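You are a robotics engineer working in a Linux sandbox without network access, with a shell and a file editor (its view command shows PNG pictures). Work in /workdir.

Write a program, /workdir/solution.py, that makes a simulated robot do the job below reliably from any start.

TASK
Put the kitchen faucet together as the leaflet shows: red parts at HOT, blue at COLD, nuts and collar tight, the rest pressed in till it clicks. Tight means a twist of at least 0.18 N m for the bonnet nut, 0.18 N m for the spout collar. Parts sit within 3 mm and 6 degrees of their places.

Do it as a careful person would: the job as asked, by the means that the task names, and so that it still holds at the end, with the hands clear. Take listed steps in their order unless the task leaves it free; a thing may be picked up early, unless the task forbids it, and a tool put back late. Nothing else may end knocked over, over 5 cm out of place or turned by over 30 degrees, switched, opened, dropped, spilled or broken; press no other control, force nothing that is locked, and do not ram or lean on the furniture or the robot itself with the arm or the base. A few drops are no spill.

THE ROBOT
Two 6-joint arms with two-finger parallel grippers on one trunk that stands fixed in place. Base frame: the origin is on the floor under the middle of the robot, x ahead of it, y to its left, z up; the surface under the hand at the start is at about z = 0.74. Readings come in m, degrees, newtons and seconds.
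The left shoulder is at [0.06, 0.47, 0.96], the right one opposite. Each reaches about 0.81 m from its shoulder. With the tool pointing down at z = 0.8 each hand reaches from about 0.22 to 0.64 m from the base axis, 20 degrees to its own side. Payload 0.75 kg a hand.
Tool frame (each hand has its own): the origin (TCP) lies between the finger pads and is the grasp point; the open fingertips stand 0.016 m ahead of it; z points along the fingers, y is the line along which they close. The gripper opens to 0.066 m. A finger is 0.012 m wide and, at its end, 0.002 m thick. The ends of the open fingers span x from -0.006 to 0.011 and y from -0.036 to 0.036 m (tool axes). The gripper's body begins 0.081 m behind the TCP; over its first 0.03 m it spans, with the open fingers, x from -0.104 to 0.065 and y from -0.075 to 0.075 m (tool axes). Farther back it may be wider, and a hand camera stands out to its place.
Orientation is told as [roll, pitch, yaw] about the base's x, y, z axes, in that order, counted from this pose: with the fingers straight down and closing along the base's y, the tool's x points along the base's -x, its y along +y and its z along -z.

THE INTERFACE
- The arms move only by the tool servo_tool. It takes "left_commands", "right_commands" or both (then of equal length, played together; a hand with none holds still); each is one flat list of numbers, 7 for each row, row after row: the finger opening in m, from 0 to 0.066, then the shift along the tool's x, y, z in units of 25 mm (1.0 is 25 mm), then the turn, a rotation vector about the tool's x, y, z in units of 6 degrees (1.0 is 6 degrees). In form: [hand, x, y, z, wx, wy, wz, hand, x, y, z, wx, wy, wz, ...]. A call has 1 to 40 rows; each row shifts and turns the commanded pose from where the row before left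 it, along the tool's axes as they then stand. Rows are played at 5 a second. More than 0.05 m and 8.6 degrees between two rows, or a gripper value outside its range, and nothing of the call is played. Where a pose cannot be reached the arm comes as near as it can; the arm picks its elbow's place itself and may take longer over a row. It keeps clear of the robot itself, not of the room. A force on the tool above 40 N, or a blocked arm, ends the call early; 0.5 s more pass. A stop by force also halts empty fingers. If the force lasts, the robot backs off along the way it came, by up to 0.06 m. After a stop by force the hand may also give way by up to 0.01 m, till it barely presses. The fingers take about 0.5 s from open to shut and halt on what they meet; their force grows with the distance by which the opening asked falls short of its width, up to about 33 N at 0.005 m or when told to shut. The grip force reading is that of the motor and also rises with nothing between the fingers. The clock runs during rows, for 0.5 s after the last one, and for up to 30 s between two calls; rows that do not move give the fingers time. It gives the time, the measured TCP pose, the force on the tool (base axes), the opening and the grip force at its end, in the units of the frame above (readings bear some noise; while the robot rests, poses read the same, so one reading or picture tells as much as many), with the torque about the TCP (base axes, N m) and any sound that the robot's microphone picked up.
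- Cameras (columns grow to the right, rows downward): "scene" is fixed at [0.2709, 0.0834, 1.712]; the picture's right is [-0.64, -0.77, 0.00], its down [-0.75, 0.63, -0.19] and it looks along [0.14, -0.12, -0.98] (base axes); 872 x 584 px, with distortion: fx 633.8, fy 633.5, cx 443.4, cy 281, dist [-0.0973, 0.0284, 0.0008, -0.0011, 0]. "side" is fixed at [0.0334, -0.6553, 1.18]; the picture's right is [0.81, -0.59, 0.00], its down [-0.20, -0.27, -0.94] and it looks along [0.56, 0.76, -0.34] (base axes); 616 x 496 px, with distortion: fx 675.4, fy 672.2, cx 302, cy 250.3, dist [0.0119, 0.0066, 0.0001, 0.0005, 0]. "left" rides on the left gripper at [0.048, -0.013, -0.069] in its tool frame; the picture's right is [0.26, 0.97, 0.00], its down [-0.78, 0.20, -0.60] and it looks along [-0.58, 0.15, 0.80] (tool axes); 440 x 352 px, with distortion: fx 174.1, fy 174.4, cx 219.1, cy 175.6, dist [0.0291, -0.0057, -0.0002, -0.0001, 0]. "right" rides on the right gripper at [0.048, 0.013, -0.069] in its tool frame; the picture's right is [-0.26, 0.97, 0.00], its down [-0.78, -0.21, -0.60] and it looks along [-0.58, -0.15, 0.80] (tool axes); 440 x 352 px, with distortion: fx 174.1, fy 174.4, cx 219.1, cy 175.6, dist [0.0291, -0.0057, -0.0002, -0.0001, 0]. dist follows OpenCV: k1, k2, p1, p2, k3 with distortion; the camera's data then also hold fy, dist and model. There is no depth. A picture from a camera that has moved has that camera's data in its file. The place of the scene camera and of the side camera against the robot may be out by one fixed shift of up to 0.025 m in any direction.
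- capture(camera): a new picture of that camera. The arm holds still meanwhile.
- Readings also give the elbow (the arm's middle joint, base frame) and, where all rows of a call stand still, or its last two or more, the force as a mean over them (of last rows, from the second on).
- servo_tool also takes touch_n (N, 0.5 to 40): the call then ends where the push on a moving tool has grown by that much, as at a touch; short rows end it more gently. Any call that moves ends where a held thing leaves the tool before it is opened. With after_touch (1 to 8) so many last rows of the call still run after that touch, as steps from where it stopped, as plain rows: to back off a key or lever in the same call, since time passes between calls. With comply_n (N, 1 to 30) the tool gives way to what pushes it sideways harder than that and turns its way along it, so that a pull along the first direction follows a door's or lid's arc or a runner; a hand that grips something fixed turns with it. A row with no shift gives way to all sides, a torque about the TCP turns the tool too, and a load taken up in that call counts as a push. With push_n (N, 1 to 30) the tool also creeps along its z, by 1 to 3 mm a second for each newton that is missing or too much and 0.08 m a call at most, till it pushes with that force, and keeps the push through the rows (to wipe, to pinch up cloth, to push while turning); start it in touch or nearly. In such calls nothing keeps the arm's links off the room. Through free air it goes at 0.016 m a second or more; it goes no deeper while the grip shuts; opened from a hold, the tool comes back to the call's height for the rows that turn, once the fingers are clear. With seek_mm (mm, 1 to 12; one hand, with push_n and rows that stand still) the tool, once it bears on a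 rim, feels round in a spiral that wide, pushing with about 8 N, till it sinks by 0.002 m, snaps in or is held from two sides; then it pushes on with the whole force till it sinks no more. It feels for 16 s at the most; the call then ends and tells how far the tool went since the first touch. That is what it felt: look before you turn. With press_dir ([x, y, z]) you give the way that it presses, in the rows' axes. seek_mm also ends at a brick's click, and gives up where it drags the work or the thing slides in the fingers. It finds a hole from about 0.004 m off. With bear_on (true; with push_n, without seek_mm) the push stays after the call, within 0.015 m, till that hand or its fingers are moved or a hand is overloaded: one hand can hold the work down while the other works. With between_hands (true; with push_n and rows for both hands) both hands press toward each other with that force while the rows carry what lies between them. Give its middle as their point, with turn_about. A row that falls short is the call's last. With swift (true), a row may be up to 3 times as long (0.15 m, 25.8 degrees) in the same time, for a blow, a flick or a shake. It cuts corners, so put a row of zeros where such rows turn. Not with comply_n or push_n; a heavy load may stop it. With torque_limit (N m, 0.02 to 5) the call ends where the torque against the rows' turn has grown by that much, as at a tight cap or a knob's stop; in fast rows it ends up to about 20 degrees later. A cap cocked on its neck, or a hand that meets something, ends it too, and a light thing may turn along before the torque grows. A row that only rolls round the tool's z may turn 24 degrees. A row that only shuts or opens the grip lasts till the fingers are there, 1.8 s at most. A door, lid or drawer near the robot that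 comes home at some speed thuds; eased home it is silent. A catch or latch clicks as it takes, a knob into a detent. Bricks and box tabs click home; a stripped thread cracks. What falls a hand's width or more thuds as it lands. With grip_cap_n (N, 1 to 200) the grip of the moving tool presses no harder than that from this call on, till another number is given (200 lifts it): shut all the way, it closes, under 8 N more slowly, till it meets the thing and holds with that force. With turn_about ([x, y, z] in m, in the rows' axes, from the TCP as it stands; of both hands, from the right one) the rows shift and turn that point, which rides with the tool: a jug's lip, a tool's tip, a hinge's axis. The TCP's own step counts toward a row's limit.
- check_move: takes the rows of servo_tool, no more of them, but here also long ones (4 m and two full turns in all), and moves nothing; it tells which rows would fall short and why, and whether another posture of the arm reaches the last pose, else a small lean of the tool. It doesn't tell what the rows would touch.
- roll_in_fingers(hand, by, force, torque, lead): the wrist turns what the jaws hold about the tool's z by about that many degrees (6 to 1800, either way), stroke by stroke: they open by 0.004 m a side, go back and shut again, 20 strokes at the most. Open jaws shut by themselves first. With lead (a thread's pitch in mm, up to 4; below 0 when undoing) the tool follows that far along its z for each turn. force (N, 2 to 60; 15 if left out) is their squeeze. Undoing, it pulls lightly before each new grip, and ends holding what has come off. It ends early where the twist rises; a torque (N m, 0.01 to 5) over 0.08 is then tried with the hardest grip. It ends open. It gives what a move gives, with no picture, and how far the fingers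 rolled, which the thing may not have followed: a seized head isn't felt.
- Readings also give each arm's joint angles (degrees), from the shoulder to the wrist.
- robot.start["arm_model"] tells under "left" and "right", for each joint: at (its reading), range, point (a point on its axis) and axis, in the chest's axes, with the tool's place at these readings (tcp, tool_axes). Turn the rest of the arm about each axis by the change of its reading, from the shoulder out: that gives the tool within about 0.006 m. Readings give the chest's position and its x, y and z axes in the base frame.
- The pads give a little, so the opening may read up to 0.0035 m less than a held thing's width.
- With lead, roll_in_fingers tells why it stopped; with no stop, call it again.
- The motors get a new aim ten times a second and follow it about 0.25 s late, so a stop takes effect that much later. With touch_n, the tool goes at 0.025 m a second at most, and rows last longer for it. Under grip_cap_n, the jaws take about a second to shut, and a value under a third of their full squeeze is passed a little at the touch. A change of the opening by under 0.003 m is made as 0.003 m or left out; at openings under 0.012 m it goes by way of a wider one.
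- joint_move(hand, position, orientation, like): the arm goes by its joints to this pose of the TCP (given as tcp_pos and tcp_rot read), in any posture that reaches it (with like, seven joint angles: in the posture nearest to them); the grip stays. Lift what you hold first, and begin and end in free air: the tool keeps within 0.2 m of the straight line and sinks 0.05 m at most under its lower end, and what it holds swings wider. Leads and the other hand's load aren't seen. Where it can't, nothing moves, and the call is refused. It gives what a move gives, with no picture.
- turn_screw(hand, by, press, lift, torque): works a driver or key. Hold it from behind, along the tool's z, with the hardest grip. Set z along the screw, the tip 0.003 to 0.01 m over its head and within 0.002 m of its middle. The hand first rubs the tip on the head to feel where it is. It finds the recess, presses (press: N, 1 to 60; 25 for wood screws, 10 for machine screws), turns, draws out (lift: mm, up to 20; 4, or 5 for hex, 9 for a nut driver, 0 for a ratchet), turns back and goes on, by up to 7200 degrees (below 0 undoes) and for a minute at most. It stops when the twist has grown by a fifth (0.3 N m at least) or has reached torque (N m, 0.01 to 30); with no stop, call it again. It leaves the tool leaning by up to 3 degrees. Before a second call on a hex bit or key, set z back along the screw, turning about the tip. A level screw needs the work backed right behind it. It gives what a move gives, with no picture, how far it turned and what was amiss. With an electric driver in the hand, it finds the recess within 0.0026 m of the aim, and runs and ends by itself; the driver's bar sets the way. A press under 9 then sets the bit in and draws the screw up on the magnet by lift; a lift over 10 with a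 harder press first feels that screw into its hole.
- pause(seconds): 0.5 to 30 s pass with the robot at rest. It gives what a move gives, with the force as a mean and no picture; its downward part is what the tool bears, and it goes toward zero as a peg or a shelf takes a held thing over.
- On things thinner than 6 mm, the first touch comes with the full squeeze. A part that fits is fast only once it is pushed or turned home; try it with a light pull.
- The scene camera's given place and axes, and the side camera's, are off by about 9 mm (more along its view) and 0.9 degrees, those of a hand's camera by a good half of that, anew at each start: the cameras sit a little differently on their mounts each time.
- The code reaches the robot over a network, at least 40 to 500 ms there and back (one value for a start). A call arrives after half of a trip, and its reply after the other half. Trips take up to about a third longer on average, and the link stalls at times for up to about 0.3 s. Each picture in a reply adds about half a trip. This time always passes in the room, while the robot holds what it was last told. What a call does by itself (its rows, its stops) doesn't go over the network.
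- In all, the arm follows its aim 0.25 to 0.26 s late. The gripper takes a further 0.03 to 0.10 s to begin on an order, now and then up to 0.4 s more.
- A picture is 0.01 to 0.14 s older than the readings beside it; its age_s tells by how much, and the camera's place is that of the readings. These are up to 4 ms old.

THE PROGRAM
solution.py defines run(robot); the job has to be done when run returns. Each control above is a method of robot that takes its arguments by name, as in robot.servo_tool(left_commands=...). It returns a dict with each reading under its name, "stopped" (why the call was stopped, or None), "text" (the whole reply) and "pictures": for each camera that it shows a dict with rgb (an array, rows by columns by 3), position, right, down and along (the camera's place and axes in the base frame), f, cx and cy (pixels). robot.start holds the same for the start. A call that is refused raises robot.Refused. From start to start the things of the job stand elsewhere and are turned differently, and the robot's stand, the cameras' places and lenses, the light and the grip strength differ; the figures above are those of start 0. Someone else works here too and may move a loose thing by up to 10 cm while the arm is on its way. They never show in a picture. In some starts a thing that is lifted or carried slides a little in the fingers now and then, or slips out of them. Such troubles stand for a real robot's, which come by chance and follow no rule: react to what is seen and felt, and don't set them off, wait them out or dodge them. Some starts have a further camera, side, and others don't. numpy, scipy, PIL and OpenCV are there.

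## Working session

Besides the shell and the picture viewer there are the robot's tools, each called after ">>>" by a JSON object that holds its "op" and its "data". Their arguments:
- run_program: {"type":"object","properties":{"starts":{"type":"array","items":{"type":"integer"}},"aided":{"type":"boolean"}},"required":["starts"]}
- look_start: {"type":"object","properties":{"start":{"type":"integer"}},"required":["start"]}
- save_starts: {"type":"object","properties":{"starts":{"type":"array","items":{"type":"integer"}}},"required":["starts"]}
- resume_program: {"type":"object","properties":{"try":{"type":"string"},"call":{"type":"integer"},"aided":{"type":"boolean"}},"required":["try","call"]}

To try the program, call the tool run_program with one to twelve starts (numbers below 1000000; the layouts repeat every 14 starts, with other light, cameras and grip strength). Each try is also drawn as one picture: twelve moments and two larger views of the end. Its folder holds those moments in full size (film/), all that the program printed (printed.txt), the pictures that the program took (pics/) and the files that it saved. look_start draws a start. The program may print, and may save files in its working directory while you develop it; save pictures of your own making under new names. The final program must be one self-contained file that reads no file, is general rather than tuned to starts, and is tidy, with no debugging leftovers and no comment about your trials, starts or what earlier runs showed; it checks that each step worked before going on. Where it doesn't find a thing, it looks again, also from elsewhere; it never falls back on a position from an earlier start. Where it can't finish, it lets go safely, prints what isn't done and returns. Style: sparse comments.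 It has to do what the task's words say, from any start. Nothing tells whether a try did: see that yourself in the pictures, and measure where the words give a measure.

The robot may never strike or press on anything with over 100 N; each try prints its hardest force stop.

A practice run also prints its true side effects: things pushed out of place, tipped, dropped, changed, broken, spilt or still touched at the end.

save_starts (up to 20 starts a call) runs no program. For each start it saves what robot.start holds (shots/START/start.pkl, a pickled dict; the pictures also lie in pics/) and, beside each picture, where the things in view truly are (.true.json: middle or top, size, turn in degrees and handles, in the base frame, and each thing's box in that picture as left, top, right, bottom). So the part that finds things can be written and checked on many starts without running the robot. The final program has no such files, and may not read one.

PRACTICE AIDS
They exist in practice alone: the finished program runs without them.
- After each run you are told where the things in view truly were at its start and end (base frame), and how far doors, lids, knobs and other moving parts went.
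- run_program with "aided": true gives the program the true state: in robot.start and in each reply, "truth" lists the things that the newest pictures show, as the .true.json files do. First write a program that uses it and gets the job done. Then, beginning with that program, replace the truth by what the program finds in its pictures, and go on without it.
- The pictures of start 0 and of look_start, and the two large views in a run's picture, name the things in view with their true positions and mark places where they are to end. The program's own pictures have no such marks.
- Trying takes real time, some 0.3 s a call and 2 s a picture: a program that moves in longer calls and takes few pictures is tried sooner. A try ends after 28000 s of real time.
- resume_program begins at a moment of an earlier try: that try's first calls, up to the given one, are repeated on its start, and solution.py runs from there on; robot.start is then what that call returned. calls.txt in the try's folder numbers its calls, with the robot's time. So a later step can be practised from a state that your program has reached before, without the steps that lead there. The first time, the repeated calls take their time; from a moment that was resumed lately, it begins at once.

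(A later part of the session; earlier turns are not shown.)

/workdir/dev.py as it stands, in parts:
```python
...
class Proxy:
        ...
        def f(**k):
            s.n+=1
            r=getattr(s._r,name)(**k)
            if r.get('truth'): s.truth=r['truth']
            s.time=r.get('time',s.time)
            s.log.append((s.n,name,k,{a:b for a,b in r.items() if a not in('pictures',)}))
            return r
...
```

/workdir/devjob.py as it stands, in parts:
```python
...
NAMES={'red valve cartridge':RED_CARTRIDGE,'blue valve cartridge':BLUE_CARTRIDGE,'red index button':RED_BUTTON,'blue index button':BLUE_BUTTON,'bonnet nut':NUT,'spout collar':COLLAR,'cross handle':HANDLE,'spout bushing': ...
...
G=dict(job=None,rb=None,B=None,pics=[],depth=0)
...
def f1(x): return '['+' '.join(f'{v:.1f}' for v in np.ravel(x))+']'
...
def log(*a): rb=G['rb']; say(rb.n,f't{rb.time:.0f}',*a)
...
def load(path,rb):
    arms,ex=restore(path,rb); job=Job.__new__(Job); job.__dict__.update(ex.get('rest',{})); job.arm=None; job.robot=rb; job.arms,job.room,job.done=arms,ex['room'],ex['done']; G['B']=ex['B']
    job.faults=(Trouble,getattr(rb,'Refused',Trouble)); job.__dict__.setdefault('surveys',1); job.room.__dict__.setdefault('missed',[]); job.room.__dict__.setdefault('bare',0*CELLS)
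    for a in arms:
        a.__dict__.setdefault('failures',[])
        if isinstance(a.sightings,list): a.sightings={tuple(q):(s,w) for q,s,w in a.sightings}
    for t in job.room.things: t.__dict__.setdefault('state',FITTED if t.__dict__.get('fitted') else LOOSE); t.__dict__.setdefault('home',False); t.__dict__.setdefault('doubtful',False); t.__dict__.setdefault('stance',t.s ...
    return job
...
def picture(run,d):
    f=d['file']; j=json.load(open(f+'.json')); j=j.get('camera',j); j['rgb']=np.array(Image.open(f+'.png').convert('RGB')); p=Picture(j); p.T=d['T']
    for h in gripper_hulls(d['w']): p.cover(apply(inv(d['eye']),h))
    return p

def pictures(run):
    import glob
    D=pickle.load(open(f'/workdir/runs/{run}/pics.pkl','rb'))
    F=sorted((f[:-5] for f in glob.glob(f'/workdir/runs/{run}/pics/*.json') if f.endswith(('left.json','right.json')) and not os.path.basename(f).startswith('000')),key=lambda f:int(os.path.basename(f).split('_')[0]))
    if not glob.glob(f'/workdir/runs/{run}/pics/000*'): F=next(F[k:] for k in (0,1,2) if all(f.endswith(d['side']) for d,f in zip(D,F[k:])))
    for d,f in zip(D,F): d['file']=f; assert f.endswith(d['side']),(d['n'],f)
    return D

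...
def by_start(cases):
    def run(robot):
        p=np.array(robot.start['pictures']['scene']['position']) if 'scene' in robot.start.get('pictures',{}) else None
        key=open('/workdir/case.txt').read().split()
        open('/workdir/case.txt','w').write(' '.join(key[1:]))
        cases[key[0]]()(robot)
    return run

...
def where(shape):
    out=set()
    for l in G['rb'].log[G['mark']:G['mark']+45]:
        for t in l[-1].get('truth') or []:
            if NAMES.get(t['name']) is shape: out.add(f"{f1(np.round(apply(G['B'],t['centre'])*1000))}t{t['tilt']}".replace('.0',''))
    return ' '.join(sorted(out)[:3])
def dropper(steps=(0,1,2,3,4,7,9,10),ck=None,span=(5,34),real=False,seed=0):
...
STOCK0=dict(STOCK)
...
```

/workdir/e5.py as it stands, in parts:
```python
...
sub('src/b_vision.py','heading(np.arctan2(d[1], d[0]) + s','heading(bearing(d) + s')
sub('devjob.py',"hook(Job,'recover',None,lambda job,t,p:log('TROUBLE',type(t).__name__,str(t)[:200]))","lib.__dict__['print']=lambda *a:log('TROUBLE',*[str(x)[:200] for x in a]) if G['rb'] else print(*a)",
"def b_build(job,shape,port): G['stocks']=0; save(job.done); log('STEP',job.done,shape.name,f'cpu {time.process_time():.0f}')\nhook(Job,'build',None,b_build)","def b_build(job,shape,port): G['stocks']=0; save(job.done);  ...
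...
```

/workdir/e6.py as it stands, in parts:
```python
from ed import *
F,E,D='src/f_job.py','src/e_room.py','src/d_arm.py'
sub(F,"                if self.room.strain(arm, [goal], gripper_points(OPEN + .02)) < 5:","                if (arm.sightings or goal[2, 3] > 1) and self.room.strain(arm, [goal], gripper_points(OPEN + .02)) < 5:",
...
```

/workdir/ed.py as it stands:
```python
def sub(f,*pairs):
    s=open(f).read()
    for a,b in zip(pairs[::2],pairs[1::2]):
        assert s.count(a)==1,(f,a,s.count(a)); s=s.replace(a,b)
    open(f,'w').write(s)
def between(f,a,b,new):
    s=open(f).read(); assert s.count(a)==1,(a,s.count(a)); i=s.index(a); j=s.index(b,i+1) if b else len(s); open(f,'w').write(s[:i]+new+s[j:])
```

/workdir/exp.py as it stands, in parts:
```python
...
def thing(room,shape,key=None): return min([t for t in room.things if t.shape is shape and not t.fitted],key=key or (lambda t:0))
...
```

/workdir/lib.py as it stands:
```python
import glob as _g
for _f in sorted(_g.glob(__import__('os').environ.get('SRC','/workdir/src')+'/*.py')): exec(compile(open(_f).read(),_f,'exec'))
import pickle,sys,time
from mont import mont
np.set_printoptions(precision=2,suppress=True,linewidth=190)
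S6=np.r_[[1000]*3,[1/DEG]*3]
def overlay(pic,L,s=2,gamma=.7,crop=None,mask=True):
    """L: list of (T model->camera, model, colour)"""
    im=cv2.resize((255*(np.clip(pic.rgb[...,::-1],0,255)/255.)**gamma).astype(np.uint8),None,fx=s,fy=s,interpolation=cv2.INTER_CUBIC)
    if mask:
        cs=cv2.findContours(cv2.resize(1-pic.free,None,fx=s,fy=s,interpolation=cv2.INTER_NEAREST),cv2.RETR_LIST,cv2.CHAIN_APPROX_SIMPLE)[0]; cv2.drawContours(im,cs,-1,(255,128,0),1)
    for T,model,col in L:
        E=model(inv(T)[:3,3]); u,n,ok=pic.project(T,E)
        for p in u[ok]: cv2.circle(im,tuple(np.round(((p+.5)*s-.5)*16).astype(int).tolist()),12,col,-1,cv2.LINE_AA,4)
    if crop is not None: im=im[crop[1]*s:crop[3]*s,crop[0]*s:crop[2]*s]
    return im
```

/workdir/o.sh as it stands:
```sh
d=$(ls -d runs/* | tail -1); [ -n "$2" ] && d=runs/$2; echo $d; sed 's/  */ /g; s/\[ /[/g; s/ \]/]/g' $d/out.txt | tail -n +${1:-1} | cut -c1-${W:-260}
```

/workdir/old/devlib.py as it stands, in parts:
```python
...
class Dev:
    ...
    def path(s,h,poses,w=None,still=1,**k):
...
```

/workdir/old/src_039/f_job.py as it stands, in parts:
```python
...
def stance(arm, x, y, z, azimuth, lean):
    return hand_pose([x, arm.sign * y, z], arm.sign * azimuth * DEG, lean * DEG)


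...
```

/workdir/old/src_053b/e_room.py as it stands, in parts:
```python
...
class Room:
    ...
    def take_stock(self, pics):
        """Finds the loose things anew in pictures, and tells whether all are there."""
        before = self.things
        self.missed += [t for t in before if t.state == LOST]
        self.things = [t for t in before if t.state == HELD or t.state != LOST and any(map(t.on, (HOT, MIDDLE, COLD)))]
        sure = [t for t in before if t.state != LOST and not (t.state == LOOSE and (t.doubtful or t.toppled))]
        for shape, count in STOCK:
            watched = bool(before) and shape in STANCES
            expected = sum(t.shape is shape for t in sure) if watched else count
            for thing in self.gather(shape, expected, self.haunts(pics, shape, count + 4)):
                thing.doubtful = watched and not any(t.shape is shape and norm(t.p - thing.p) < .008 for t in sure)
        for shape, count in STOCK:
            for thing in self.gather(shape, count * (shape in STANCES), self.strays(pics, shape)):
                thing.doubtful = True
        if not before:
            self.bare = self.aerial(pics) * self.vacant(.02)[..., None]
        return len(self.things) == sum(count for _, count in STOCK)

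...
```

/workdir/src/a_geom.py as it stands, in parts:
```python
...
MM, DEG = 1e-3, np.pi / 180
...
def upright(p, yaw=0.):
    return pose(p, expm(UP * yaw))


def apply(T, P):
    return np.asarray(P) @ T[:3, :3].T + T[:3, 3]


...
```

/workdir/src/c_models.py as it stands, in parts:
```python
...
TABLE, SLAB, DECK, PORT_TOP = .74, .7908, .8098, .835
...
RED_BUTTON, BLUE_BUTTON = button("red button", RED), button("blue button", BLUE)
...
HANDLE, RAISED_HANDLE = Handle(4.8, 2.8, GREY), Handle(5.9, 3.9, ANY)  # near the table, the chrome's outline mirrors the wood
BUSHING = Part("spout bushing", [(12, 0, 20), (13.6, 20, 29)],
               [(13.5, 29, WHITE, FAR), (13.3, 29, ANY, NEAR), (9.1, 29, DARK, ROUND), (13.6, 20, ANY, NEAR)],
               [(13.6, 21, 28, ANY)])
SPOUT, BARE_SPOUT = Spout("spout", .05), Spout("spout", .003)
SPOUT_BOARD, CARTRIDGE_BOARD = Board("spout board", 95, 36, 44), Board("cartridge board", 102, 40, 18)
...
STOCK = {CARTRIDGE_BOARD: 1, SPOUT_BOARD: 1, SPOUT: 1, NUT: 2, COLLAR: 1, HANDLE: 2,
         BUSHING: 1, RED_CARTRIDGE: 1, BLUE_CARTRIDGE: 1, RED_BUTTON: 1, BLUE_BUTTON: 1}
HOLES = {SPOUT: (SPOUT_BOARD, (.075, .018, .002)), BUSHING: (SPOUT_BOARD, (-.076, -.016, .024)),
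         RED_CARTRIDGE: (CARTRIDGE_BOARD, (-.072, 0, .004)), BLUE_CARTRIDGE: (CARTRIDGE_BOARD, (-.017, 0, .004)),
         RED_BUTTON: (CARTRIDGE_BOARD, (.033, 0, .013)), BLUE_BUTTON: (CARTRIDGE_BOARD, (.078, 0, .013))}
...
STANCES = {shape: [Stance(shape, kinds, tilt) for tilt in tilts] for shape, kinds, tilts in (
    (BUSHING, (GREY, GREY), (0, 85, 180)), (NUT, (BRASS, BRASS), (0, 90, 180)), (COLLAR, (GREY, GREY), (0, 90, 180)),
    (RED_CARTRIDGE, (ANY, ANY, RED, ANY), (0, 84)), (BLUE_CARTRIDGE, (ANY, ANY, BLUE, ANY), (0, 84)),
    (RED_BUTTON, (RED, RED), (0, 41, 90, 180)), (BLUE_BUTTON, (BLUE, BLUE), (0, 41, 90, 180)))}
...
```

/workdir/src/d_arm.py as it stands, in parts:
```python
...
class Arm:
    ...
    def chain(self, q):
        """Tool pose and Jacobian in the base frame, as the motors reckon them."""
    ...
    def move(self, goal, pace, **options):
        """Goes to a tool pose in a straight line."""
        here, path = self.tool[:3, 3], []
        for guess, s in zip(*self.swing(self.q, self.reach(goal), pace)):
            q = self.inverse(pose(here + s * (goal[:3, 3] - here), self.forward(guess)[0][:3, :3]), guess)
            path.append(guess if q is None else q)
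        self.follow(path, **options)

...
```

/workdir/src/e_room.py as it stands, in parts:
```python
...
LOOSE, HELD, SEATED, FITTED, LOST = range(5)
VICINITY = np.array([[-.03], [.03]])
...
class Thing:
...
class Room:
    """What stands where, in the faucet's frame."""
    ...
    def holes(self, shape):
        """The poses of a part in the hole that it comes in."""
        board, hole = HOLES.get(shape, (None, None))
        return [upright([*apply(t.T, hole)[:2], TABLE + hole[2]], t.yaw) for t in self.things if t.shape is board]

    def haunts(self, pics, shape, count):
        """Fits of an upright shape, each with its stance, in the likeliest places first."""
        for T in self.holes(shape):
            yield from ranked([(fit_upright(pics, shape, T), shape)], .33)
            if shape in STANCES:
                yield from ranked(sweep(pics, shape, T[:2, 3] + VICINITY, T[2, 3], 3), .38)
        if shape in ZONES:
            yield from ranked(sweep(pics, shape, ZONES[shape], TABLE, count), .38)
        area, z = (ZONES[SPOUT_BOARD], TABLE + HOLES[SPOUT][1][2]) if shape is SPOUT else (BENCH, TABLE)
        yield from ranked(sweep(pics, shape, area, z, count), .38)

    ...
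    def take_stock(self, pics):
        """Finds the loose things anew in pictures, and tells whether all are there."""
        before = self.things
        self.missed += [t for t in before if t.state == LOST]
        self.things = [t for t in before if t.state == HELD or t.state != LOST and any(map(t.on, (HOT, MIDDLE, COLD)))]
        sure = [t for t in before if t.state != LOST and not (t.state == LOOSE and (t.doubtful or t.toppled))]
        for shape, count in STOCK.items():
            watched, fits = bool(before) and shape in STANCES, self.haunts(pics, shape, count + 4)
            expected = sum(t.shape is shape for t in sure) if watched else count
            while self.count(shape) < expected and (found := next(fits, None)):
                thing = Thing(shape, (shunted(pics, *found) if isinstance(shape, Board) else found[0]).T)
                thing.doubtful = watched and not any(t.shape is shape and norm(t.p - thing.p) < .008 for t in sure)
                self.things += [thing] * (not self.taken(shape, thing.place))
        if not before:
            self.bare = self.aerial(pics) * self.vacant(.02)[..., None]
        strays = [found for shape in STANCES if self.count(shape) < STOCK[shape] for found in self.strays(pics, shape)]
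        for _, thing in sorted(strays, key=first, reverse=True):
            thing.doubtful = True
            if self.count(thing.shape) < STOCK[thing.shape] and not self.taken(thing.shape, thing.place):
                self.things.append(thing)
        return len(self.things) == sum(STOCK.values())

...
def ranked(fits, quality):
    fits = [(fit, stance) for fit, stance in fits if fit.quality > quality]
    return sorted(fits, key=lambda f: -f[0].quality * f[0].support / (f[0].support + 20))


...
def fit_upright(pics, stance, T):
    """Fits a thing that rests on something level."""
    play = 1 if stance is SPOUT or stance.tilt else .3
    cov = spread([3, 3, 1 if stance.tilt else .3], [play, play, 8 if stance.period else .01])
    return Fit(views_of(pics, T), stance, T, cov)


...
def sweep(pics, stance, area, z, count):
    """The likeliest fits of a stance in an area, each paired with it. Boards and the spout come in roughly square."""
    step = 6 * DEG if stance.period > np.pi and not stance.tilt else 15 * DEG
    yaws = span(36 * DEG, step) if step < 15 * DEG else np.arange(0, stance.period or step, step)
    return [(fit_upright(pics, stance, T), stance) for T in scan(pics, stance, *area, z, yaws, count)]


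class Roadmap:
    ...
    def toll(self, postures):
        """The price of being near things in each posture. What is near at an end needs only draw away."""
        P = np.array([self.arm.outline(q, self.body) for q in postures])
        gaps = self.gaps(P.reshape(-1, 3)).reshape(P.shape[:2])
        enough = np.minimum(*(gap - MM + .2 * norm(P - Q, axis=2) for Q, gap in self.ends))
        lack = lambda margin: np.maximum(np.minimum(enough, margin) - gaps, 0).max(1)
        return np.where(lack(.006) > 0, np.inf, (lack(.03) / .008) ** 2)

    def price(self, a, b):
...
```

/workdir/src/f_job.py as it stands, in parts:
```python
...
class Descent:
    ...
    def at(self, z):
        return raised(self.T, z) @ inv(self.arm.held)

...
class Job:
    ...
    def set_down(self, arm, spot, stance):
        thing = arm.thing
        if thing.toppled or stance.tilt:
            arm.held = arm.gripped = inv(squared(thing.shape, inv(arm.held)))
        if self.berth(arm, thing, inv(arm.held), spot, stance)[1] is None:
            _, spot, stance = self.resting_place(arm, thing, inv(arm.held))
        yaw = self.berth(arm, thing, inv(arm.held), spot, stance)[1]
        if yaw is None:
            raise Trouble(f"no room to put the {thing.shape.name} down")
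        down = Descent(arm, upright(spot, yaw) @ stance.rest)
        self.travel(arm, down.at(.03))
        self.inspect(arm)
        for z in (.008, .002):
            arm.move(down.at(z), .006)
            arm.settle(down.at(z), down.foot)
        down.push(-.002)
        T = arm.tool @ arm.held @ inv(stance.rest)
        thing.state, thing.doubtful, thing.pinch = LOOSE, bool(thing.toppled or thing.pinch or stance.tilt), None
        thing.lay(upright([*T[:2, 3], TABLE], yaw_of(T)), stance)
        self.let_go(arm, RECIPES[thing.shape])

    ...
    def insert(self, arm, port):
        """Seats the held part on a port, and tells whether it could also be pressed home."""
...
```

```bash
cd /workdir && cat > t136.py <<'E'
from devjob import *
import glob
for d in sys.argv[1:]:
    d='runs/'+d; L=pickle.load(open(d+'/log.pkl','rb')); lines=[l for l in open(d+'/out.txt') if l.split()[2] in('pick','STEP','set_down','STOP')]
    last={}; print(d)
    for n,_,_,r in L:
        for t in r.get('truth') or []:
            if t['name'] not in NAMES: continue
            key=t['name']; c=np.array(t['centre']); K=last.setdefault(key,[])
            if len(K)<STOCK0[NAMES[key]] and all(norm(c-k[0])>.01 for k in K): K.append([c,t['tilt'],n]); continue
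            k=min(K,key=lambda k:norm(k[0]-c))
            if norm(k[0]-c)>.012 or abs(t['tilt']-k[1])>20:
                act=[l for l in lines if int(l.split()[0])<=n and l.split()[2]=='pick'][-1:]
                if not act or NAMES[key].name not in act[0]: print('  ',k[2],'..',n,key,f1((k[0]-[.51,0,0])*1000),k[1],'->',f1((c-[.51,0,0])*1000),t['tilt'],'|',' '.join(act[0].split())[:90] if act else '')
            k[:]=c,t['tilt'],n
E
python t136.py 065_start34{0,1,2,3,4,5,6,7} | sed 's/\.0//g'
```

```text
runs/065_start340
runs/065_start341
   605 .. 606 cross handle [-120 75 756] 0 -> [-133 70 756] 0 | 593 t1504 pick left blue button [-95.9 108 746.6] az -126 lean 24 strain inf
runs/065_start342
   490 .. 491 spout collar [-150 23 752] 0 -> [-157 61 752] 0 | 437 t1147 pick left blue button [64.4 233.2 752.9] az -36 lean 10 strain 3.2
   491 .. 492 spout collar [-157 61 752] 0 -> [-166 103 752] 0 | 437 t1147 pick left blue button [64.4 233.2 752.9] az -36 lean 10 strain 3.2
   492 .. 493 spout collar [-166 103 752] 0 -> [-168 116 752] 0 | 437 t1147 pick left blue button [64.4 233.2 752.9] az -36 lean 10 strain 3.2
runs/065_start343
   304 .. 305 bonnet nut [-114 151 749] 0 -> [-114 167 758] 90 | 291 t868 pick left red cartridge [-150.2 195.3 750.1] az -2 lean 28 strain 8.1
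   372 .. 373 bonnet nut [-120 73 749] 0 -> [-82 38 749] 0 | 372 t1017 pick left blue button [53.1 243.9 753] az -56 lean 0 strain 2.6
runs/065_start344
runs/065_start345
runs/065_start346
   300 .. 301 spout bushing [-148 5 757] 17 -> [18 17 753] 86 | 273 t647 pick left red cartridge [-206.2 -52 739.7] az -60 lean 20 strain 0.3
runs/065_start347
```

```bash
cd /workdir && W=190 sh o.sh 1 065_start343 | grep -v "TRUTH\|stock" | awk '$1>=291 && $1<=320' ; echo; W=190 sh o.sh 1 065_start346 | grep -v "TRUTH" | awk '$1>=130 && $1<=305' | grep -v "locate\|grip" | cut -c1-170; python - <<'E'
import pickle,numpy as np
L=pickle.load(open('/workdir/runs/065_start346/log.pkl','rb'))
for n,name,k,r in L[288:303]: print(n,name,[(t['centre'],t['tilt']) for t in r.get('truth') or [] if 'bushing' in t['name']],r.get('left_tcp_pos'),r.get('left_tcp_rot'))
E
```

```text
291 t868 EXAMINE red cartridge 3 views -> stance 84 tilt 84 [-150.2 195.3 750.1] | true centre [-121.8 194.7 753.0] tilt 84
291 t868 pick left red cartridge [-150.2 195.3 750.1] az -2 lean 28 strain 8.1
291 t868 way l 17 rows 72 nodes 8 edges 0.8s toll 0.0
293 t882 locate reg- q 0.60 s 197 alt [] d [0.7 0.3 -0.0] | true centre [-121.8 194.7 753.0] tilt 84
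296 t885 locate reg- q 0.50 s 158 alt [] d [-0.1 -0.0 -0.0] | true centre [-121.8 194.7 753.0] tilt 84
302 t891 locate reg- q 0.52 s 165 alt [] d [0.6 0.1 -0.0] | true centre [-121.8 194.7 753.0] tilt 84
306 t898 grip l F[4.7 4.5 16.1] Mz -0.17 w 14.3 29.0 
309 t902 inspect-SLID reg- q 0.25 s 68 d [3.7 -0.1 -1.7 -0.0 -1.9 -0.1] w 14.3 foot[-157.7 105.8 -55.6] tilt[56.9 -1.5] | true centre [-128.8 204.6 783.0] tilt 85
309 t902 set_down [-193.3 140.0 740.0] tilt 0
309 t902 way l 30 rows 65 nodes 6 edges 0.8s toll 0.1
311 t910 inspect reg- q 0.20 s 61 d [0.5 -0.1 -0.6 0.1 0.1 -0.1] w 14.3 foot[-196.9 41.2 -72.7] tilt[0.3 -1.6] | true-est [-0.9 -0.2 -2.3] yaw 132 tilt 16

141 t343 inspect reg- q 0.55 s 43 d [0.5 0.1 0.5 -0.1 0.1 0.1] w 26.1 foot[-204.2 -28.3 -48.5] tilt[29.0 -49.2] | true centre [-196.3 -40.0 790.0] tilt 85
141 t343 set_down [-153.3 7.4 740.0] tilt 0
141 t343 way r 23 rows 60 nodes 15 edges 1.0s toll 0.1
143 t350 inspect reg[0.1 -0.2 0.2] q 0.60 s 46 d [-0.3 0.4 0.1 -0.3 -0.1 0.5] w 26.1 foot[-153.4 7.4 -65.5] tilt[-0.1 -0.8] | true-est [-1.0 0.6 0.5] yaw -50 tilt 3
148 t358 set down
155 t376 EXAMINE spout bushing 3 views -> stance 0 tilt 0 [-155.9 9.3 740.0] | true-est [0.5 0.7 0.0] yaw -49 tilt 0
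155 t376 pick right spout bushing [-155.9 9.3 740.0] az 60 lean 28 strain 0.5
167 t402 inspect reg[-0.2 0.1 -0.0] q 0.55 s 42 d [-0.4 0.1 -0.0 -0.0 -0.2 0.0] w 26.1 foot[-159.2 9.1 -57.6] tilt[0.2 0.2] | true-est [0.8 0.9 -0.4] yaw -49 tilt 1
168 t402 inspect reg[-0.0 0.0 0.0] q 0.54 s 41 d [0.0 0.0 -0.0 -0.0 0.0 -0.0] w 26.1 foot[-159.2 9.1 -57.6] tilt[0.2 0.2] | true-est [0.8 1.9 -0.4] yaw -49 tilt 1
168 t402 HELD | true-est [0.8 1.9 -0.4] yaw -49 tilt 1 est tilt 0
168 t402 set_down [-153.3 7.4 740.0] tilt 0
170 t405 inspect reg[0.1 -0.0 0.1] q 0.56 s 43 d [-0.1 -0.0 0.1 0.0 -0.0 -0.0] w 26.1 foot[-155.5 5.4 -68.3] tilt[0.6 0.6] | true-est [1.1 1.6 -0.7] yaw -49 tilt 1
177 t415 set down
177 t415 RESULT 0 spout bushing fuse 27 at [-39.9 -96.3 873.7] -> OK 335s [-154 8 762]t2 [-154 8 785]t3 [-155 10 754]t0
177 t415 STEP 1 red cartridge
177 t415 pick left red cartridge [-78.2 236.9 744.2] az -38 lean 20 strain 0.3
192 t439 inspect reg- q 0.65 s 60 d [-0.4 -0.1 -0.2 -0.1 -0.0 0.0] w 14.5 foot[-80.9 136.0 -53.9] tilt[0.1 -0.6] | true-est [0.3 -0.5 -0.1] yaw 7 tilt 1
192 t439 way l 24 rows 70 nodes 9 edges 0.8s toll 0.0
194 t445 STOP dev drop 
195 t446 TROUBLE red cartridge: dev drop
197 t449 SAVED ck_d1.pkl call 197
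230 t519 stock 16 pics: cartridge board [-7.7 245.6 740.8], spout board [19.5 -235.0 740.7], spout [91.0 -213.6 742.0], bonnet nut [-189.1 78.2 739.7], bonnet nut [-183.5
237 t568 EXAMINE red cartridge 3 views -> stance 84 tilt 85 [-100.2 136.3 750.2] | true centre [-127.6 140.0 753.0] tilt 84
237 t568 pick left red cartridge [-100.2 136.3 750.2] az 172 lean 25 strain 1.9
254 t605 inspect-SLID reg- q 0.54 s 150 d [2.1 0.2 0.4 -0.0 0.1 -0.6] w 14.5 foot[-100.2 35.7 -46.6] tilt[-56.5 7.6] | true centre [-127.6 141.0 792.0] tilt 84
254 t605 set_down [-206.7 -51.6 740.0] tilt 0
254 t605 way l 29 rows 67 nodes 14 edges 1.2s toll 0.0
256 t614 inspect reg- q 0.43 s 115 d [-0.2 0.2 1.3 0.1 -0.6 -0.2] w 14.5 foot[-208.5 -50.1 -69.2] tilt[0.3 -0.4] | true-est [1.2 1.1 0.2] yaw 179 tilt 4
266 t627 set down
273 t647 EXAMINE red cartridge 3 views -> stance 0 tilt 0 [-206.2 -52.0 739.7] | true-est [-0.1 -0.1 0.3] yaw 179 tilt 0
273 t647 pick left red cartridge [-206.2 -52.0 739.7] az -60 lean 20 strain 0.3
286 t679 inspect reg- q 0.52 s 52 d [-0.1 0.1 -0.2 0.3 -0.1 -0.1] w 14.9 foot[-204.9 -50.3 -58.0] tilt[0.4 0.1] | true-est [0.6 -0.8 0.0] yaw 179 tilt 2
287 t679 inspect reg- q 0.56 s 56 d [-0.0 -0.0 0.1 -0.0 0.0 0.0] w 14.9 foot[-204.9 -50.3 -58.1] tilt[0.4 0.0] | true-est [0.6 -0.7 0.1] yaw 179 tilt 2
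287 t679 HELD | true-est [0.6 -0.7 0.1] yaw 179 tilt 2 est tilt 0
287 t679 set_down [-153.3 7.4 740.0] tilt 0
289 t683 inspect reg[-0.2 0.0 0.3] q 0.54 s 56 d [0.1 0.1 -0.1 0.0 -0.1 0.0] w 14.9 foot[-153.2 6.3 -65.9] tilt[0.3 0.1] | true-est [0.8 -0.3 -0.1] yaw 179 tilt 1
302 t702 set down
302 t702 RESULT 1 red cartridge fuse 20 at [-57.7 115.7 868.9] -> OK 287s [-128 140 753]t84
302 t702 STEP 9 red button
302 t702 pick left red button [24.4 249.3 753.0] az -23 lean 20 strain 4.1
302 t702 way l 17 rows 58 nodes 12 edges 0.7s toll 0.5
289 capture [([0.358, 0.01, 0.754], 0)] None None
290 servo_tool [([0.359, 0.004, 0.758], 20)] [0.3599, -0.0031, 0.8141] [1.1, -22.2, -59.1]
291 servo_tool [([0.359, 0.004, 0.758], 21)] [0.3604, -0.0037, 0.8127] [0.8, -22.4, -58.7]
292 servo_tool [([0.359, 0.004, 0.758], 21)] [0.3606, -0.0036, 0.8126] [0.8, -22.5, -58.6]
293 servo_tool [([0.36, 0.004, 0.757], 20)] [0.3607, -0.0025, 0.8127] [0.6, -22.5, -58.3]
294 servo_tool [([0.36, 0.004, 0.757], 19)] [0.3608, -0.0018, 0.8126] [0.7, -22.4, -58.4]
295 servo_tool [([0.36, 0.006, 0.757], 16)] [0.3609, 0.0003, 0.8126] [0.8, -21.8, -59.3]
296 servo_tool [([0.36, 0.006, 0.757], 16)] [0.361, 0.0007, 0.8125] [0.9, -21.7, -59.4]
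297 servo_tool [([0.361, 0.006, 0.757], 16)] [0.3612, 0.0006, 0.8125] [0.9, -21.8, -59.4]
298 servo_tool [([0.361, 0.006, 0.757], 15)] [0.3614, 0.0007, 0.8125] [0.9, -21.8, -59.4]
299 servo_tool [([0.361, 0.006, 0.757], 15)] [0.3618, 0.0005, 0.8123] [1.0, -21.8, -59.6]
300 servo_tool [([0.362, 0.005, 0.757], 17)] [0.3629, -0.0015, 0.8127] [1.2, -22.6, -59.1]
301 servo_tool [([0.528, 0.017, 0.753], 86)] [0.3525, 0.0166, 0.7697] [1.1, -16.9, -59.0]
302 servo_tool [([0.53, 0.016, 0.752], 86)] [0.3447, 0.0328, 0.7862] [1.6, -14.9, -59.0]
303 servo_tool [([0.53, 0.016, 0.752], 86)] [0.5234, 0.2602, 0.796] [1.2, -17.9, -22.6]
```

```bash
cd /workdir && grep " stock " runs/065_start346/out.txt | sed -n 3,5p | grep -o "^[0-9]* \|spout bushing \[[^]]*\]\|red cartridge \[[^]]*\]" | tr '\n' ' '; echo; cat > t137.py <<'E'
from devjob import *
import glob,re
class RB: n=0; Refused=Trouble
# quality of a part's fit in its hole: there / gone
out={}
for d in sorted(glob.glob('runs/065_*')):
    run=d[5:]; D=pictures(run); L=pickle.load(open(d+'/log.pkl','rb')); job=load(glob.glob(d+'/ck_d*.pkl')[0],RB()); B=G['B']
    if run.endswith('345'): continue
    ends=[int(l.split()[0]) for l in open(d+'/out.txt') if ' stock 1' in l]
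    for e in ends[::2]:
        pics=[picture(run,x) for x in [x for x in D if x['n']<=e and 'ok' in x][-16:]]
        tr=lambda b:[t for n,_,_,r in L if n<=e for t in r.get('truth') or [] if NAMES.get(t['name']) is b][-1]
        room=Room(); room.things=[Thing(b,upright([*apply(B,tr(b)['centre'])[:2],TABLE],(tr(b)['yaw']+90)*DEG)) for b in (SPOUT_BOARD,CARTRIDGE_BOARD)]
        for sh in HOLES:
            if sh is SPOUT: continue
            T=room.holes(sh)[0]; f=fit_upright(pics,sh,T); there=norm((apply(B,tr(sh)['centre'])-T[:3,3])[:2])<.008
            out.setdefault((sh.name,bool(there)),[]).append(round(f.quality*100))
for k in sorted(out): print(k,sorted(out[k]))
E
python t137.py
```

```text
230  spout bushing [-55.4 -255.6 764.1] red cartridge [-99.9 136.2 749.6] 353  red cartridge [-126.3 -57.9 749.7] spout bushing [-124.0 203.8 748.6] 404  red cartridge [-126.5 -58.0 748.8] spout bushing [-125.0 229.6 744.4] 
('blue button', False) [8, 10, 11, 13]
('blue button', True) [58, 58, 60, 61, 61, 62, 65, 66, 66, 66, 69, 71, 72, 79, 80, 81, 81, 82, 83, 84, 85, 85, 87, 90]
('blue cartridge', False) [13, 15, 16, 17, 21]
('blue cartridge', True) [51, 55, 56, 60, 64, 64, 65, 68, 68, 69, 70, 71, 71, 72, 72, 72, 72, 72, 73, 73, 74, 76, 77]
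('red button', False) [0, 0, 0, 0, 0, 0, 0, 0, 0, 0]
('red button', True) [44, 44, 45, 46, 47, 48, 50, 50, 50, 51, 52, 53, 53, 54, 55, 58, 60, 61]
('red cartridge', False) [13, 16, 16, 16, 17, 22]
('red cartridge', True) [50, 50, 52, 52, 52, 53, 54, 54, 56, 56, 56, 57, 58, 58, 60, 60, 61, 62, 62, 64, 65, 66]
('spout bushing', False) [27, 28, 30, 32, 32, 32, 33, 33, 34]
('spout bushing', True) [72, 73, 74, 76, 77, 77, 77, 78, 79, 79, 80, 81, 81, 82, 83, 84, 88, 88, 88]
```

```bash
cd /workdir && python - <<'E'
from ed import *
sub('src/e_room.py',
'''        for T in self.holes(shape):
            yield from ranked([(fit_upright(pics, shape, T), shape)], .33)
            if shape in STANCES:
                yield from ranked(sweep(pics, shape, T[:2, 3] + VICINITY, T[2, 3], 3), .38)
''','''        quality = .45 if shape is BUSHING else .33  # the bushing's empty hole looks much like it
        for T in self.holes(shape):
            yield from ranked([(fit_upright(pics, shape, T), shape)], quality)
            if shape in STANCES:
                yield from ranked(sweep(pics, shape, T[:2, 3] + VICINITY, T[2, 3], 3), quality + .05)
''',
'''            watched, fits = bool(before) and shape in STANCES, self.haunts(pics, shape, count + 4)
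''','''            watched = bool(before) and shape in STANCES
            known = [(fit_upright(pics, shape, t.T), shape) for t in sure if watched and t.shape is shape and t.state == LOOSE]
            fits = itertools.chain(ranked(known, .45), self.haunts(pics, shape, count + 4))
''')
E
rm -rf /tmp/srcH; cp -r src /tmp/srcH; python - <<'E'
import sys; sys.path.insert(0,'/workdir')
from ed import *
sub('/tmp/srcH/e_room.py','''        return np.where(lack(.006) > 0, np.inf, (lack(.03) / .008) ** 2)
''','''        i = len(self.body) - 1
        soar = np.maximum(P[:, i, 2] - max(Q[i, 2] for Q, _ in self.ends), 0) * bool(self.arm.thing)
        return np.where(lack(.006) > 0, np.inf, (lack(.03) / .008) ** 2 + (soar / .025) ** 2)
''')
E
(SRC=/tmp/srcH python t131.py 8 > o1.txt 2>&1 & python t131.py 8 > o2.txt 2>&1; wait); tail -11 o2.txt; echo; tail -11 o1.txt
```

```text
mean over, height, length, rows, cpu, toll, minx [ 0.03  0.09  0.29 30.54  0.93  0.59 -0.15]
0 [ 0.06  0.11  0.4  40.88  1.37  0.71 -0.14]
1 [ 0.    0.06  0.2  21.38  0.9   0.24 -0.09]
2 [ 0.04  0.06  0.34 35.38  0.92  1.04 -0.2 ]
3 [ 0.02  0.08  0.23 24.43  0.79  0.61 -0.14]
4 [ 0.02  0.09  0.27 28.    0.98  0.09 -0.16]
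5 [ 0.03  0.1   0.34 34.5   0.7   0.41 -0.2 ]
7 [ 0.04  0.12  0.31 34.    1.    0.94 -0.17]
8 [ 0.01  0.09  0.27 28.14  1.05  0.34 -0.18]
9 [ 0.01  0.1   0.21 22.14  0.68  0.5  -0.01]
10 [ 0.03  0.13  0.34 36.29  0.76  0.96 -0.23]

mean over, height, length, rows, cpu, toll, minx [ 0.01  0.09  0.28 29.93  1.04  1.16 -0.15]
0 [ 0.02  0.1   0.38 41.38  1.75  2.63 -0.15]
1 [ 0.    0.06  0.2  21.    0.82  0.3  -0.09]
2 [ 0.01  0.05  0.33 34.38  1.41  1.84 -0.2 ]
3 [ 0.01  0.08  0.22 24.    0.71  0.71 -0.14]
4 [ 0.01  0.08  0.27 28.    0.87  0.89 -0.16]
5 [ 0.01  0.09  0.32 32.17  0.65  1.6  -0.2 ]
7 [ 0.01  0.11  0.3  33.    1.26  0.98 -0.17]
8 [ 0.    0.08  0.26 27.57  0.94  0.6  -0.18]
9 [ 0.01  0.1   0.21 22.29  0.66  0.73 -0.01]
10 [ 0.01  0.12  0.33 34.86  1.15  1.16 -0.23]
```

```bash
cd /workdir && python - <<'E'
from ed import *
sub('src/f_job.py','''        for z in (.008, .002):
            arm.move(down.at(z), .006)
''','''        doubtful = bool(thing.toppled or thing.pinch or stance.tilt)
        for z in (.006,) if doubtful else (.008, .002):
            arm.move(down.at(z), .006)
''','''LOOSE, bool(thing.toppled or thing.pinch or stance.tilt), None''','''LOOSE, doubtful, None''')
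open('devjob.py','a').write('''
def again(run,step,less=()):
    def make():
        for s in less: STOCK[s]-=1
        return dropper((step,),ck=f'/workdir/runs/{run}/ck_d{step}.pkl')
    return make
''')
E
grep SAVED runs/065_start34{0,2,4,5}/out.txt | cut -c1-90; cat > solution.py <<'E'
import sys; sys.path.insert(0,'/workdir')
from devjob import *
run=by_start({'a':again('065_start345',2,[HANDLE]),'b':again('065_start340',10,[BUSHING]),'c':again('065_start342',10,[RED_BUTTON])})
E
echo "a b c" > case.txt
```

```text
runs/065_start340/out.txt:61 t151 SAVED ck_d0.pkl call 61
runs/065_start340/out.txt:234 t676 SAVED ck_d2.pkl call 234
runs/065_start340/out.txt:382 t1023 SAVED ck_d10.pkl call 382
runs/065_start342/out.txt:54 t130 SAVED ck_d3.pkl call 54
runs/065_start342/out.txt:136 t334 SAVED ck_d2.pkl call 136
runs/065_start342/out.txt:247 t585 SAVED ck_d9.pkl call 247
runs/065_start342/out.txt:456 t1183 SAVED ck_d10.pkl call 456
runs/065_start344/out.txt:55 t142 SAVED ck_d0.pkl call 55
runs/065_start344/out.txt:215 t497 SAVED ck_d1.pkl call 215
runs/065_start344/out.txt:295 t705 SAVED ck_d9.pkl call 295
runs/065_start344/out.txt:487 t1275 SAVED ck_d10.pkl call 487
runs/065_start345/out.txt:58 t136 SAVED ck_d7.pkl call 58
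runs/065_start345/out.txt:235 t671 SAVED ck_d2.pkl call 235
runs/065_start345/out.txt:477 t1228 SAVED ck_d10.pkl call 477
```

>>> {"op": "resume_program", "data": {"try": "065_start345", "call": 235, "aided": true}}

```text
start 345: the program ran to its end; ended at 957 s after 121 calls; force stops 0; side effects: faucet handle0 on the floor; picture: runs/066_start345/film.png
truly, at the start (base frame, m): red valve cartridge middle [0.416, 0.257, 0.772], turned -92.0 degrees; blue valve cartridge middle [0.47, 0.255, 0.772], turned -92.0 degrees; spout bushing middle [0.4, -0.236, 0.778], turned -85.0 degrees; bonnet nut middle [0.427, 0.128, 0.749], turned -73.0 degrees; bonnet nut middle [0.337, 0.136, 0.749], turned -77.0 degrees; cross handle middle [0.342, -0.071, 0.756], turned -118.0 degrees; cross handle middle [0.3, -0.219, 0.756], turned -69.0 degrees; red index button middle [0.52, 0.252, 0.76], turned -92.0 degrees; blue index button middle [0.565, 0.251, 0.76], turned -92.0 degrees; spout collar middle [0.405, 0.016, 0.752], turned -69.0 degrees; gooseneck spout middle [0.491, -0.194, 0.852], turned -85.0 degrees; spout board middle [0.474, -0.213, 0.762], turned -85.0 degrees; cartridge board middle [0.488, 0.254, 0.749], turned -92.0 degrees; faucet leaflet middle [0.715, 0.017, 0.873], turned -89.0 degrees
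truly, at the end (base frame, m): 
2 blue cartridge fuse 23 at (before) -> OK 953s
```

>>> {"op": "resume_program", "data": {"try": "065_start340", "call": 382, "aided": true}}

```text
start 340: the program ran to its end; ended at 1545 s after 210 calls; force stops 0; side effects: faucet bushing on the floor; picture: runs/067_start340/film.png
truly, at the start (base frame, m): red valve cartridge middle [0.427, 0.263, 0.772], turned -92.0 degrees; blue valve cartridge middle [0.482, 0.261, 0.772], turned -92.0 degrees; spout bushing middle [0.4, -0.285, 0.778], turned -77.0 degrees; bonnet nut middle [0.355, 0.243, 0.749], turned -87.0 degrees; bonnet nut middle [0.275, 0.027, 0.749], turned -88.0 degrees; cross handle middle [0.384, -0.053, 0.756], turned -113.0 degrees; cross handle middle [0.319, -0.234, 0.756], turned -56.0 degrees; red index button middle [0.531, 0.259, 0.76], turned -92.0 degrees; blue index button middle [0.576, 0.257, 0.76], turned -92.0 degrees; spout collar middle [0.421, 0.155, 0.752], turned -89.0 degrees; gooseneck spout middle [0.485, -0.231, 0.852], turned -77.0 degrees; spout board middle [0.471, -0.253, 0.762], turned -77.0 degrees; cartridge board middle [0.499, 0.26, 0.749], turned -92.0 degrees
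truly, at the end (base frame, m): red valve cartridge middle [0.426, 0.264, 0.772], turned -92.0 degrees; blue valve cartridge middle [0.359, 0.036, 0.768], turned 15.0 degrees; spout bushing middle [0.07, -0.421, 0.012], turned 137.0 degrees; bonnet nut middle [0.355, 0.243, 0.749], turned -87.0 degrees; bonnet nut middle [0.275, 0.027, 0.749], turned -88.0 degrees; cross handle middle [0.384, -0.053, 0.756], turned -113.0 degrees; cross handle middle [0.319, -0.234, 0.756], turned -56.0 degrees; red index button middle [0.29, -0.053, 0.748], turned -136.0 degrees; blue index button middle [0.383, -0.139, 0.748], turned 101.0 degrees; spout collar middle [0.421, 0.155, 0.752], turned -89.0 degrees; gooseneck spout middle [0.483, -0.231, 0.852], turned -78.0 degrees; spout board middle [0.468, -0.252, 0.762], turned -78.0 degrees; cartridge board middle [0.498, 0.261, 0.749], turned -92.0 degrees
10 blue button fuse 31 at (before) -> OK 1540s [-146 116 774]t85 [-147 112 750]t85 [-148 113 752]t85
```

>>> {"op": "resume_program", "data": {"try": "065_start342", "call": 456, "aided": true}}

```text
start 342: the program ran to its end; ended at 1825 s after 274 calls; force stops 2, the hardest at 40 N; side effects: none; picture: runs/068_start342/film.png
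truly, at the start (base frame, m): red valve cartridge middle [0.424, 0.249, 0.772], turned -96.0 degrees; blue valve cartridge middle [0.479, 0.244, 0.772], turned -96.0 degrees; spout bushing middle [0.451, -0.301, 0.778], turned -69.0 degrees; bonnet nut middle [0.431, 0.135, 0.749], turned -101.0 degrees; bonnet nut middle [0.29, 0.086, 0.749], turned -59.0 degrees; cross handle middle [0.371, -0.064, 0.756], turned -94.0 degrees; cross handle middle [0.338, -0.18, 0.756], turned -34.0 degrees; red index button middle [0.529, 0.238, 0.76], turned -96.0 degrees; blue index button middle [0.574, 0.234, 0.76], turned -96.0 degrees; spout collar middle [0.41, 0.062, 0.752], turned -65.0 degrees; gooseneck spout middle [0.527, -0.236, 0.852], turned -69.0 degrees; cartridge board middle [0.496, 0.242, 0.749], turned -96.0 degrees; spout board middle [0.516, -0.259, 0.762], turned -69.0 degrees
truly, at the end (base frame, m): red valve cartridge middle [0.425, 0.25, 0.772], turned -96.0 degrees; blue valve cartridge middle [0.289, -0.094, 0.768], turned -119.0 degrees; spout bushing middle [0.451, -0.301, 0.778], turned -69.0 degrees; bonnet nut middle [0.431, 0.135, 0.749], turned -101.0 degrees; bonnet nut middle [0.29, 0.086, 0.749], turned -59.0 degrees; cross handle middle [0.371, -0.064, 0.756], turned -94.0 degrees; cross handle middle [0.338, -0.18, 0.756], turned -34.0 degrees; red index button middle [0.508, 0.102, 0.835], turned -108.0 degrees; blue index button middle [0.397, -0.138, 0.748], turned 151.0 degrees; spout collar middle [0.341, 0.113, 0.752], turned -72.0 degrees; gooseneck spout middle [0.527, -0.236, 0.852], turned -69.0 degrees; cartridge board middle [0.497, 0.242, 0.749], turned -96.0 degrees; spout board middle [0.516, -0.259, 0.762], turned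 -69.0 degrees
10 blue button fuse 15 at (before) -> OK 1821s [-106 78 749]t90 [-113 80 757]t78 [-113 80 760]t78
```

```bash
cd /workdir; cp old/solution_064.py solution.py; W=175 sh o.sh 1 068_start342 | grep -v "way \|TRUTH\|stock\|locate" | cut -c1-165 | head -50; echo; W=175 sh o.sh 1 067_start340 | grep  "EXAM\|pick\|set_down\|TROUB" | cut -c1-150
```

```text
runs/068_start342
456 t0 STEP 10 blue button
496 t1305 EXAMINE blue button 3 views -> stance 90 tilt 90 [-187.4 13.3 750.4] | true centre [-194.7 11.8 750.0] tilt 90
496 t1305 pick left blue button [-187.4 13.3 750.4] az 14 lean 10 strain 1.4
506 t1325 grip l F[-3.3 7.9 2.4] Mz -0.05 w 17.3 32.8 
509 t1328 inspect reg[0.0 0.1 -0.0] q 0.84 s 29 d [0.2 0.0 0.2 -0.0 -0.0 -0.1] w 17.3 foot[-188.4 16.4 -45.9] tilt[-55.7 -13.4] | true centre [-195.7 13.8 789.0] til
509 t1328 set_down [-153.3 125.3 740.0] tilt 41
511 t1337 inspect reg[0.2 -0.4 -0.1] q 0.64 s 22 d [0.1 0.0 -0.5 -0.0 0.1 -0.0] w 17.3 foot[-156.7 18.8 -62.5] tilt[26.6 26.6] | true centre [-152.8 123.8 778.0] til
517 t1346 STOP stopped in row 9 (left hand): the force on the tool passed its limit at 40 N (the readings are from after the 
518 t1347 TROUBLE blue button: stopped in row 9 (left hand): the force on the tool passed its limit at 40 N (the readings are from after the stop); the commanded pos
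519 t1349 set_down [-113.3 81.1 740.0] tilt 41
521 t1352 inspect reg[0.2 0.0 -0.2] q 0.34 s 12 d [-1.0 -0.0 -0.8 -0.0 0.1 -0.0] w 17.3 foot[-126.3 -28.7 -71.6] tilt[27.8 26.2] | true centre [-121.7 76.8 774.0] ti
529 t1363 set down
535 t1376 EXAMINE blue button 3 views -> stance 90 tilt 90 [-121.9 82.5 749.6] | true centre [-116.8 87.9 750.0] tilt 90
535 t1376 pick left blue button [-121.9 82.5 749.6] az 47 lean 18 strain 1.8
546 t1399 grip l F[4.0 -3.9 -0.1] Mz 0.06 w 17.5 33.6 
549 t1402 inspect reg- q 0.46 s 35 d [0.2 -0.1 0.8 0.0 -0.1 -0.1] w 17.5 foot[-121.7 -14.2 -48.5] tilt[39.5 41.5] | true centre [-115.8 91.9 788.0] tilt 89
549 t1402 set_down [-113.3 81.1 740.0] tilt 41
551 t1406 inspect reg- q 0.50 s 37 d [-0.4 -0.1 0.6 0.0 -0.2 -0.1] w 17.5 foot[-119.6 -23.3 -63.5] tilt[32.5 18.9] | true centre [-115.8 78.9 778.0] tilt 41
556 t1415 set down
563 t1434 EXAMINE blue button 3 views -> stance 41 tilt 41 [-110.4 73.0 742.5] | true centre [-114.7 77.9 748.0] tilt 39
563 t1434 pick left blue button [-110.4 73.0 742.5] az -55 lean 21 strain 0.4
574 t1458 grip l F[1.4 -0.8 -0.2] Mz 0.10 w 19.9 33.2 
576 t1462 TROUBLE blue button: the blue button isn't in its place
616 t1585 EXAMINE blue button 3 views -> stance 41 tilt 41 [-107.0 74.4 742.2] | true centre [-114.7 75.9 748.0] tilt 40
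616 t1585 pick left blue button [-107.0 74.4 742.2] az 165 lean 31 strain 2.6
628 t1612 grip l F[-1.1 2.3 0.2] Mz 0.02 w 17.3 32.4 
631 t1616 inspect reg[-0.0 -0.2 -0.3] q 0.44 s 13 d [0.8 -0.0 0.7 -0.0 0.0 0.0] w 17.3 foot[-109.1 -31.0 -53.2] tilt[-37.2 6.3] | true centre [-115.7 70.9 788.0] til
631 t1616 set_down [-220.0 7.4 740.0] tilt 0
633 t1622 inspect reg- q 0.43 s 13 d [-0.2 -0.0 0.2 0.0 0.0 -0.0] w 17.3 foot[-219.7 7.3 -65.3] tilt[-0.1 -0.5] | true centre [-218.7 6.7 779.0] tilt 80
638 t1630 set down
644 t1644 EXAMINE blue button 3 views -> stance 90 tilt 95 [-219.0 0.2 751.0] | true centre [-220.7 7.7 750.0] tilt 90
644 t1644 pick left blue button [-219.0 0.2 751.0] az -70 lean 25 strain 1.8
657 t1670 grip l F[-3.0 5.0 2.0] Mz 0.09 w 17.3 31.1 
660 t1674 inspect reg- q 0.71 s 20 d [0.9 0.1 -0.8 -0.0 -0.0 -0.0] w 17.3 foot[-218.7 1.8 -46.5] tilt[-20.1 53.5] | true centre [-220.7 8.7 787.0] tilt 90
660 t1674 set_down [-220.0 7.4 740.0] tilt 41
662 t1680 inspect reg- q 0.80 s 23 d [0.1 0.0 -0.3 -0.0 0.1 -0.0] w 17.3 foot[-216.2 11.0 -62.4] tilt[-26.8 -26.6] | true centre [-219.7 6.7 777.0] tilt 37
669 t1691 set down
675 t1709 EXAMINE blue button 3 views -> stance 41 tilt 41 [-213.9 9.6 742.4] | true centre [-217.7 6.7 748.0] tilt 40
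675 t1709 pick left blue button [-213.9 9.6 742.4] az -138 lean 1 strain 0.6
686 t1734 grip l F[1.8 -5.0 0.0] Mz 0.07 w 17.3 33.0 
689 t1737 inspect reg- q 0.61 s 26 d [-0.7 0.1 -0.3 0.0 -0.0 -0.0] w 17.3 foot[-214.6 10.9 -53.3] tilt[-24.7 -27.4] | true centre [-217.7 7.7 788.0] tilt 40
689 t1737 set_down [-126.7 36.8 740.0] tilt 0
691 t1746 inspect reg[0.3 -0.1 0.0] q 0.64 s 26 d [-0.4 0.1 -0.6 -0.0 -0.1 0.0] w 17.3 foot[-126.3 37.0 -64.9] tilt[0.1 -0.1] | true-est [-0.4 -1.2 -1.1] yaw 256 til
699 t1757 set down
705 t1776 EXAMINE blue button 3 views -> stance 0 tilt 0 [-126.6 36.3 740.4] | true-est [0.9 -0.4 -0.4] yaw 256 tilt 0
705 t1776 pick right blue button [-126.6 36.3 740.4] az 60 lean 20 strain 0.3
714 t1798 grip r F[-4.8 -8.5 2.6] Mz -0.06 w 17.3 33.2 
717 t1802 inspect reg[-0.2 0.4 -0.1] q 0.96 s 23 d [-0.2 0.2 -0.4 -0.0 -0.1 0.0] w 17.3 foot[-127.3 37.5 -54.0] tilt[-0.0 -0.1] | true-est [0.6 0.3 -1.0] yaw 256 til
718 t1802 inspect reg[-0.1 0.2 -0.0] q 0.96 s 23 d [0.0 0.0 -0.0 -0.0 -0.0 0.0] w 17.3 foot[-127.1 37.5 -53.7] tilt[-0.1 -0.1] | true-est [0.3 0.4 -1.3] yaw 256 tilt

422 t1146 EXAMINE blue button 3 views -> stance 41 tilt 41 [14.9 200.0 742.7] | true centre [10.3 201.0 748.0] tilt 39
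422 t1146 pick left blue button [14.9 200.0 742.7] az -85 lean 30 strain inf
439 t1184 set_down [-153.3 110.5 740.0] tilt 0
453 t1216 EXAMINE blue button 3 views -> stance 90 tilt 90 [-150.4 127.5 749.7] | true centre [-155.6 122.7 750.0] tilt 90
453 t1216 pick left blue button [-150.4 127.5 749.7] az -144 lean 20 strain 1.9
468 t1248 set_down [-153.3 110.5 740.0] tilt 41
481 t1284 EXAMINE blue button 3 views -> stance 41 tilt 41 [-148.5 104.8 742.2] | true centre [-152.6 109.7 748.0] tilt 40
481 t1284 pick left blue button [-148.5 104.8 742.2] az -50 lean 21 strain 0.5
493 t1309 TROUBLE blue button: the blue button isn't in its place
533 t1432 EXAMINE blue button 3 views -> stance 41 tilt 41 [-157.7 106.0 742.6] | true centre [-152.6 107.7 748.0] tilt 39
533 t1432 pick left blue button [-157.7 106.0 742.6] az 26 lean 11 strain 0.5
549 t1458 set_down [-180.0 -125.3 740.0] tilt 0
564 t1495 EXAMINE blue button 3 views -> stance 0 tilt 0 [-179.5 -125.9 740.4] | true-est [1.2 -0.4 -0.4] yaw 192 tilt 0
564 t1495 pick right blue button [-179.5 -125.9 740.4] az 45 lean 20 strain 0.3
579 t1522 set_down [-126.7 -140.0 740.0] tilt 0
```

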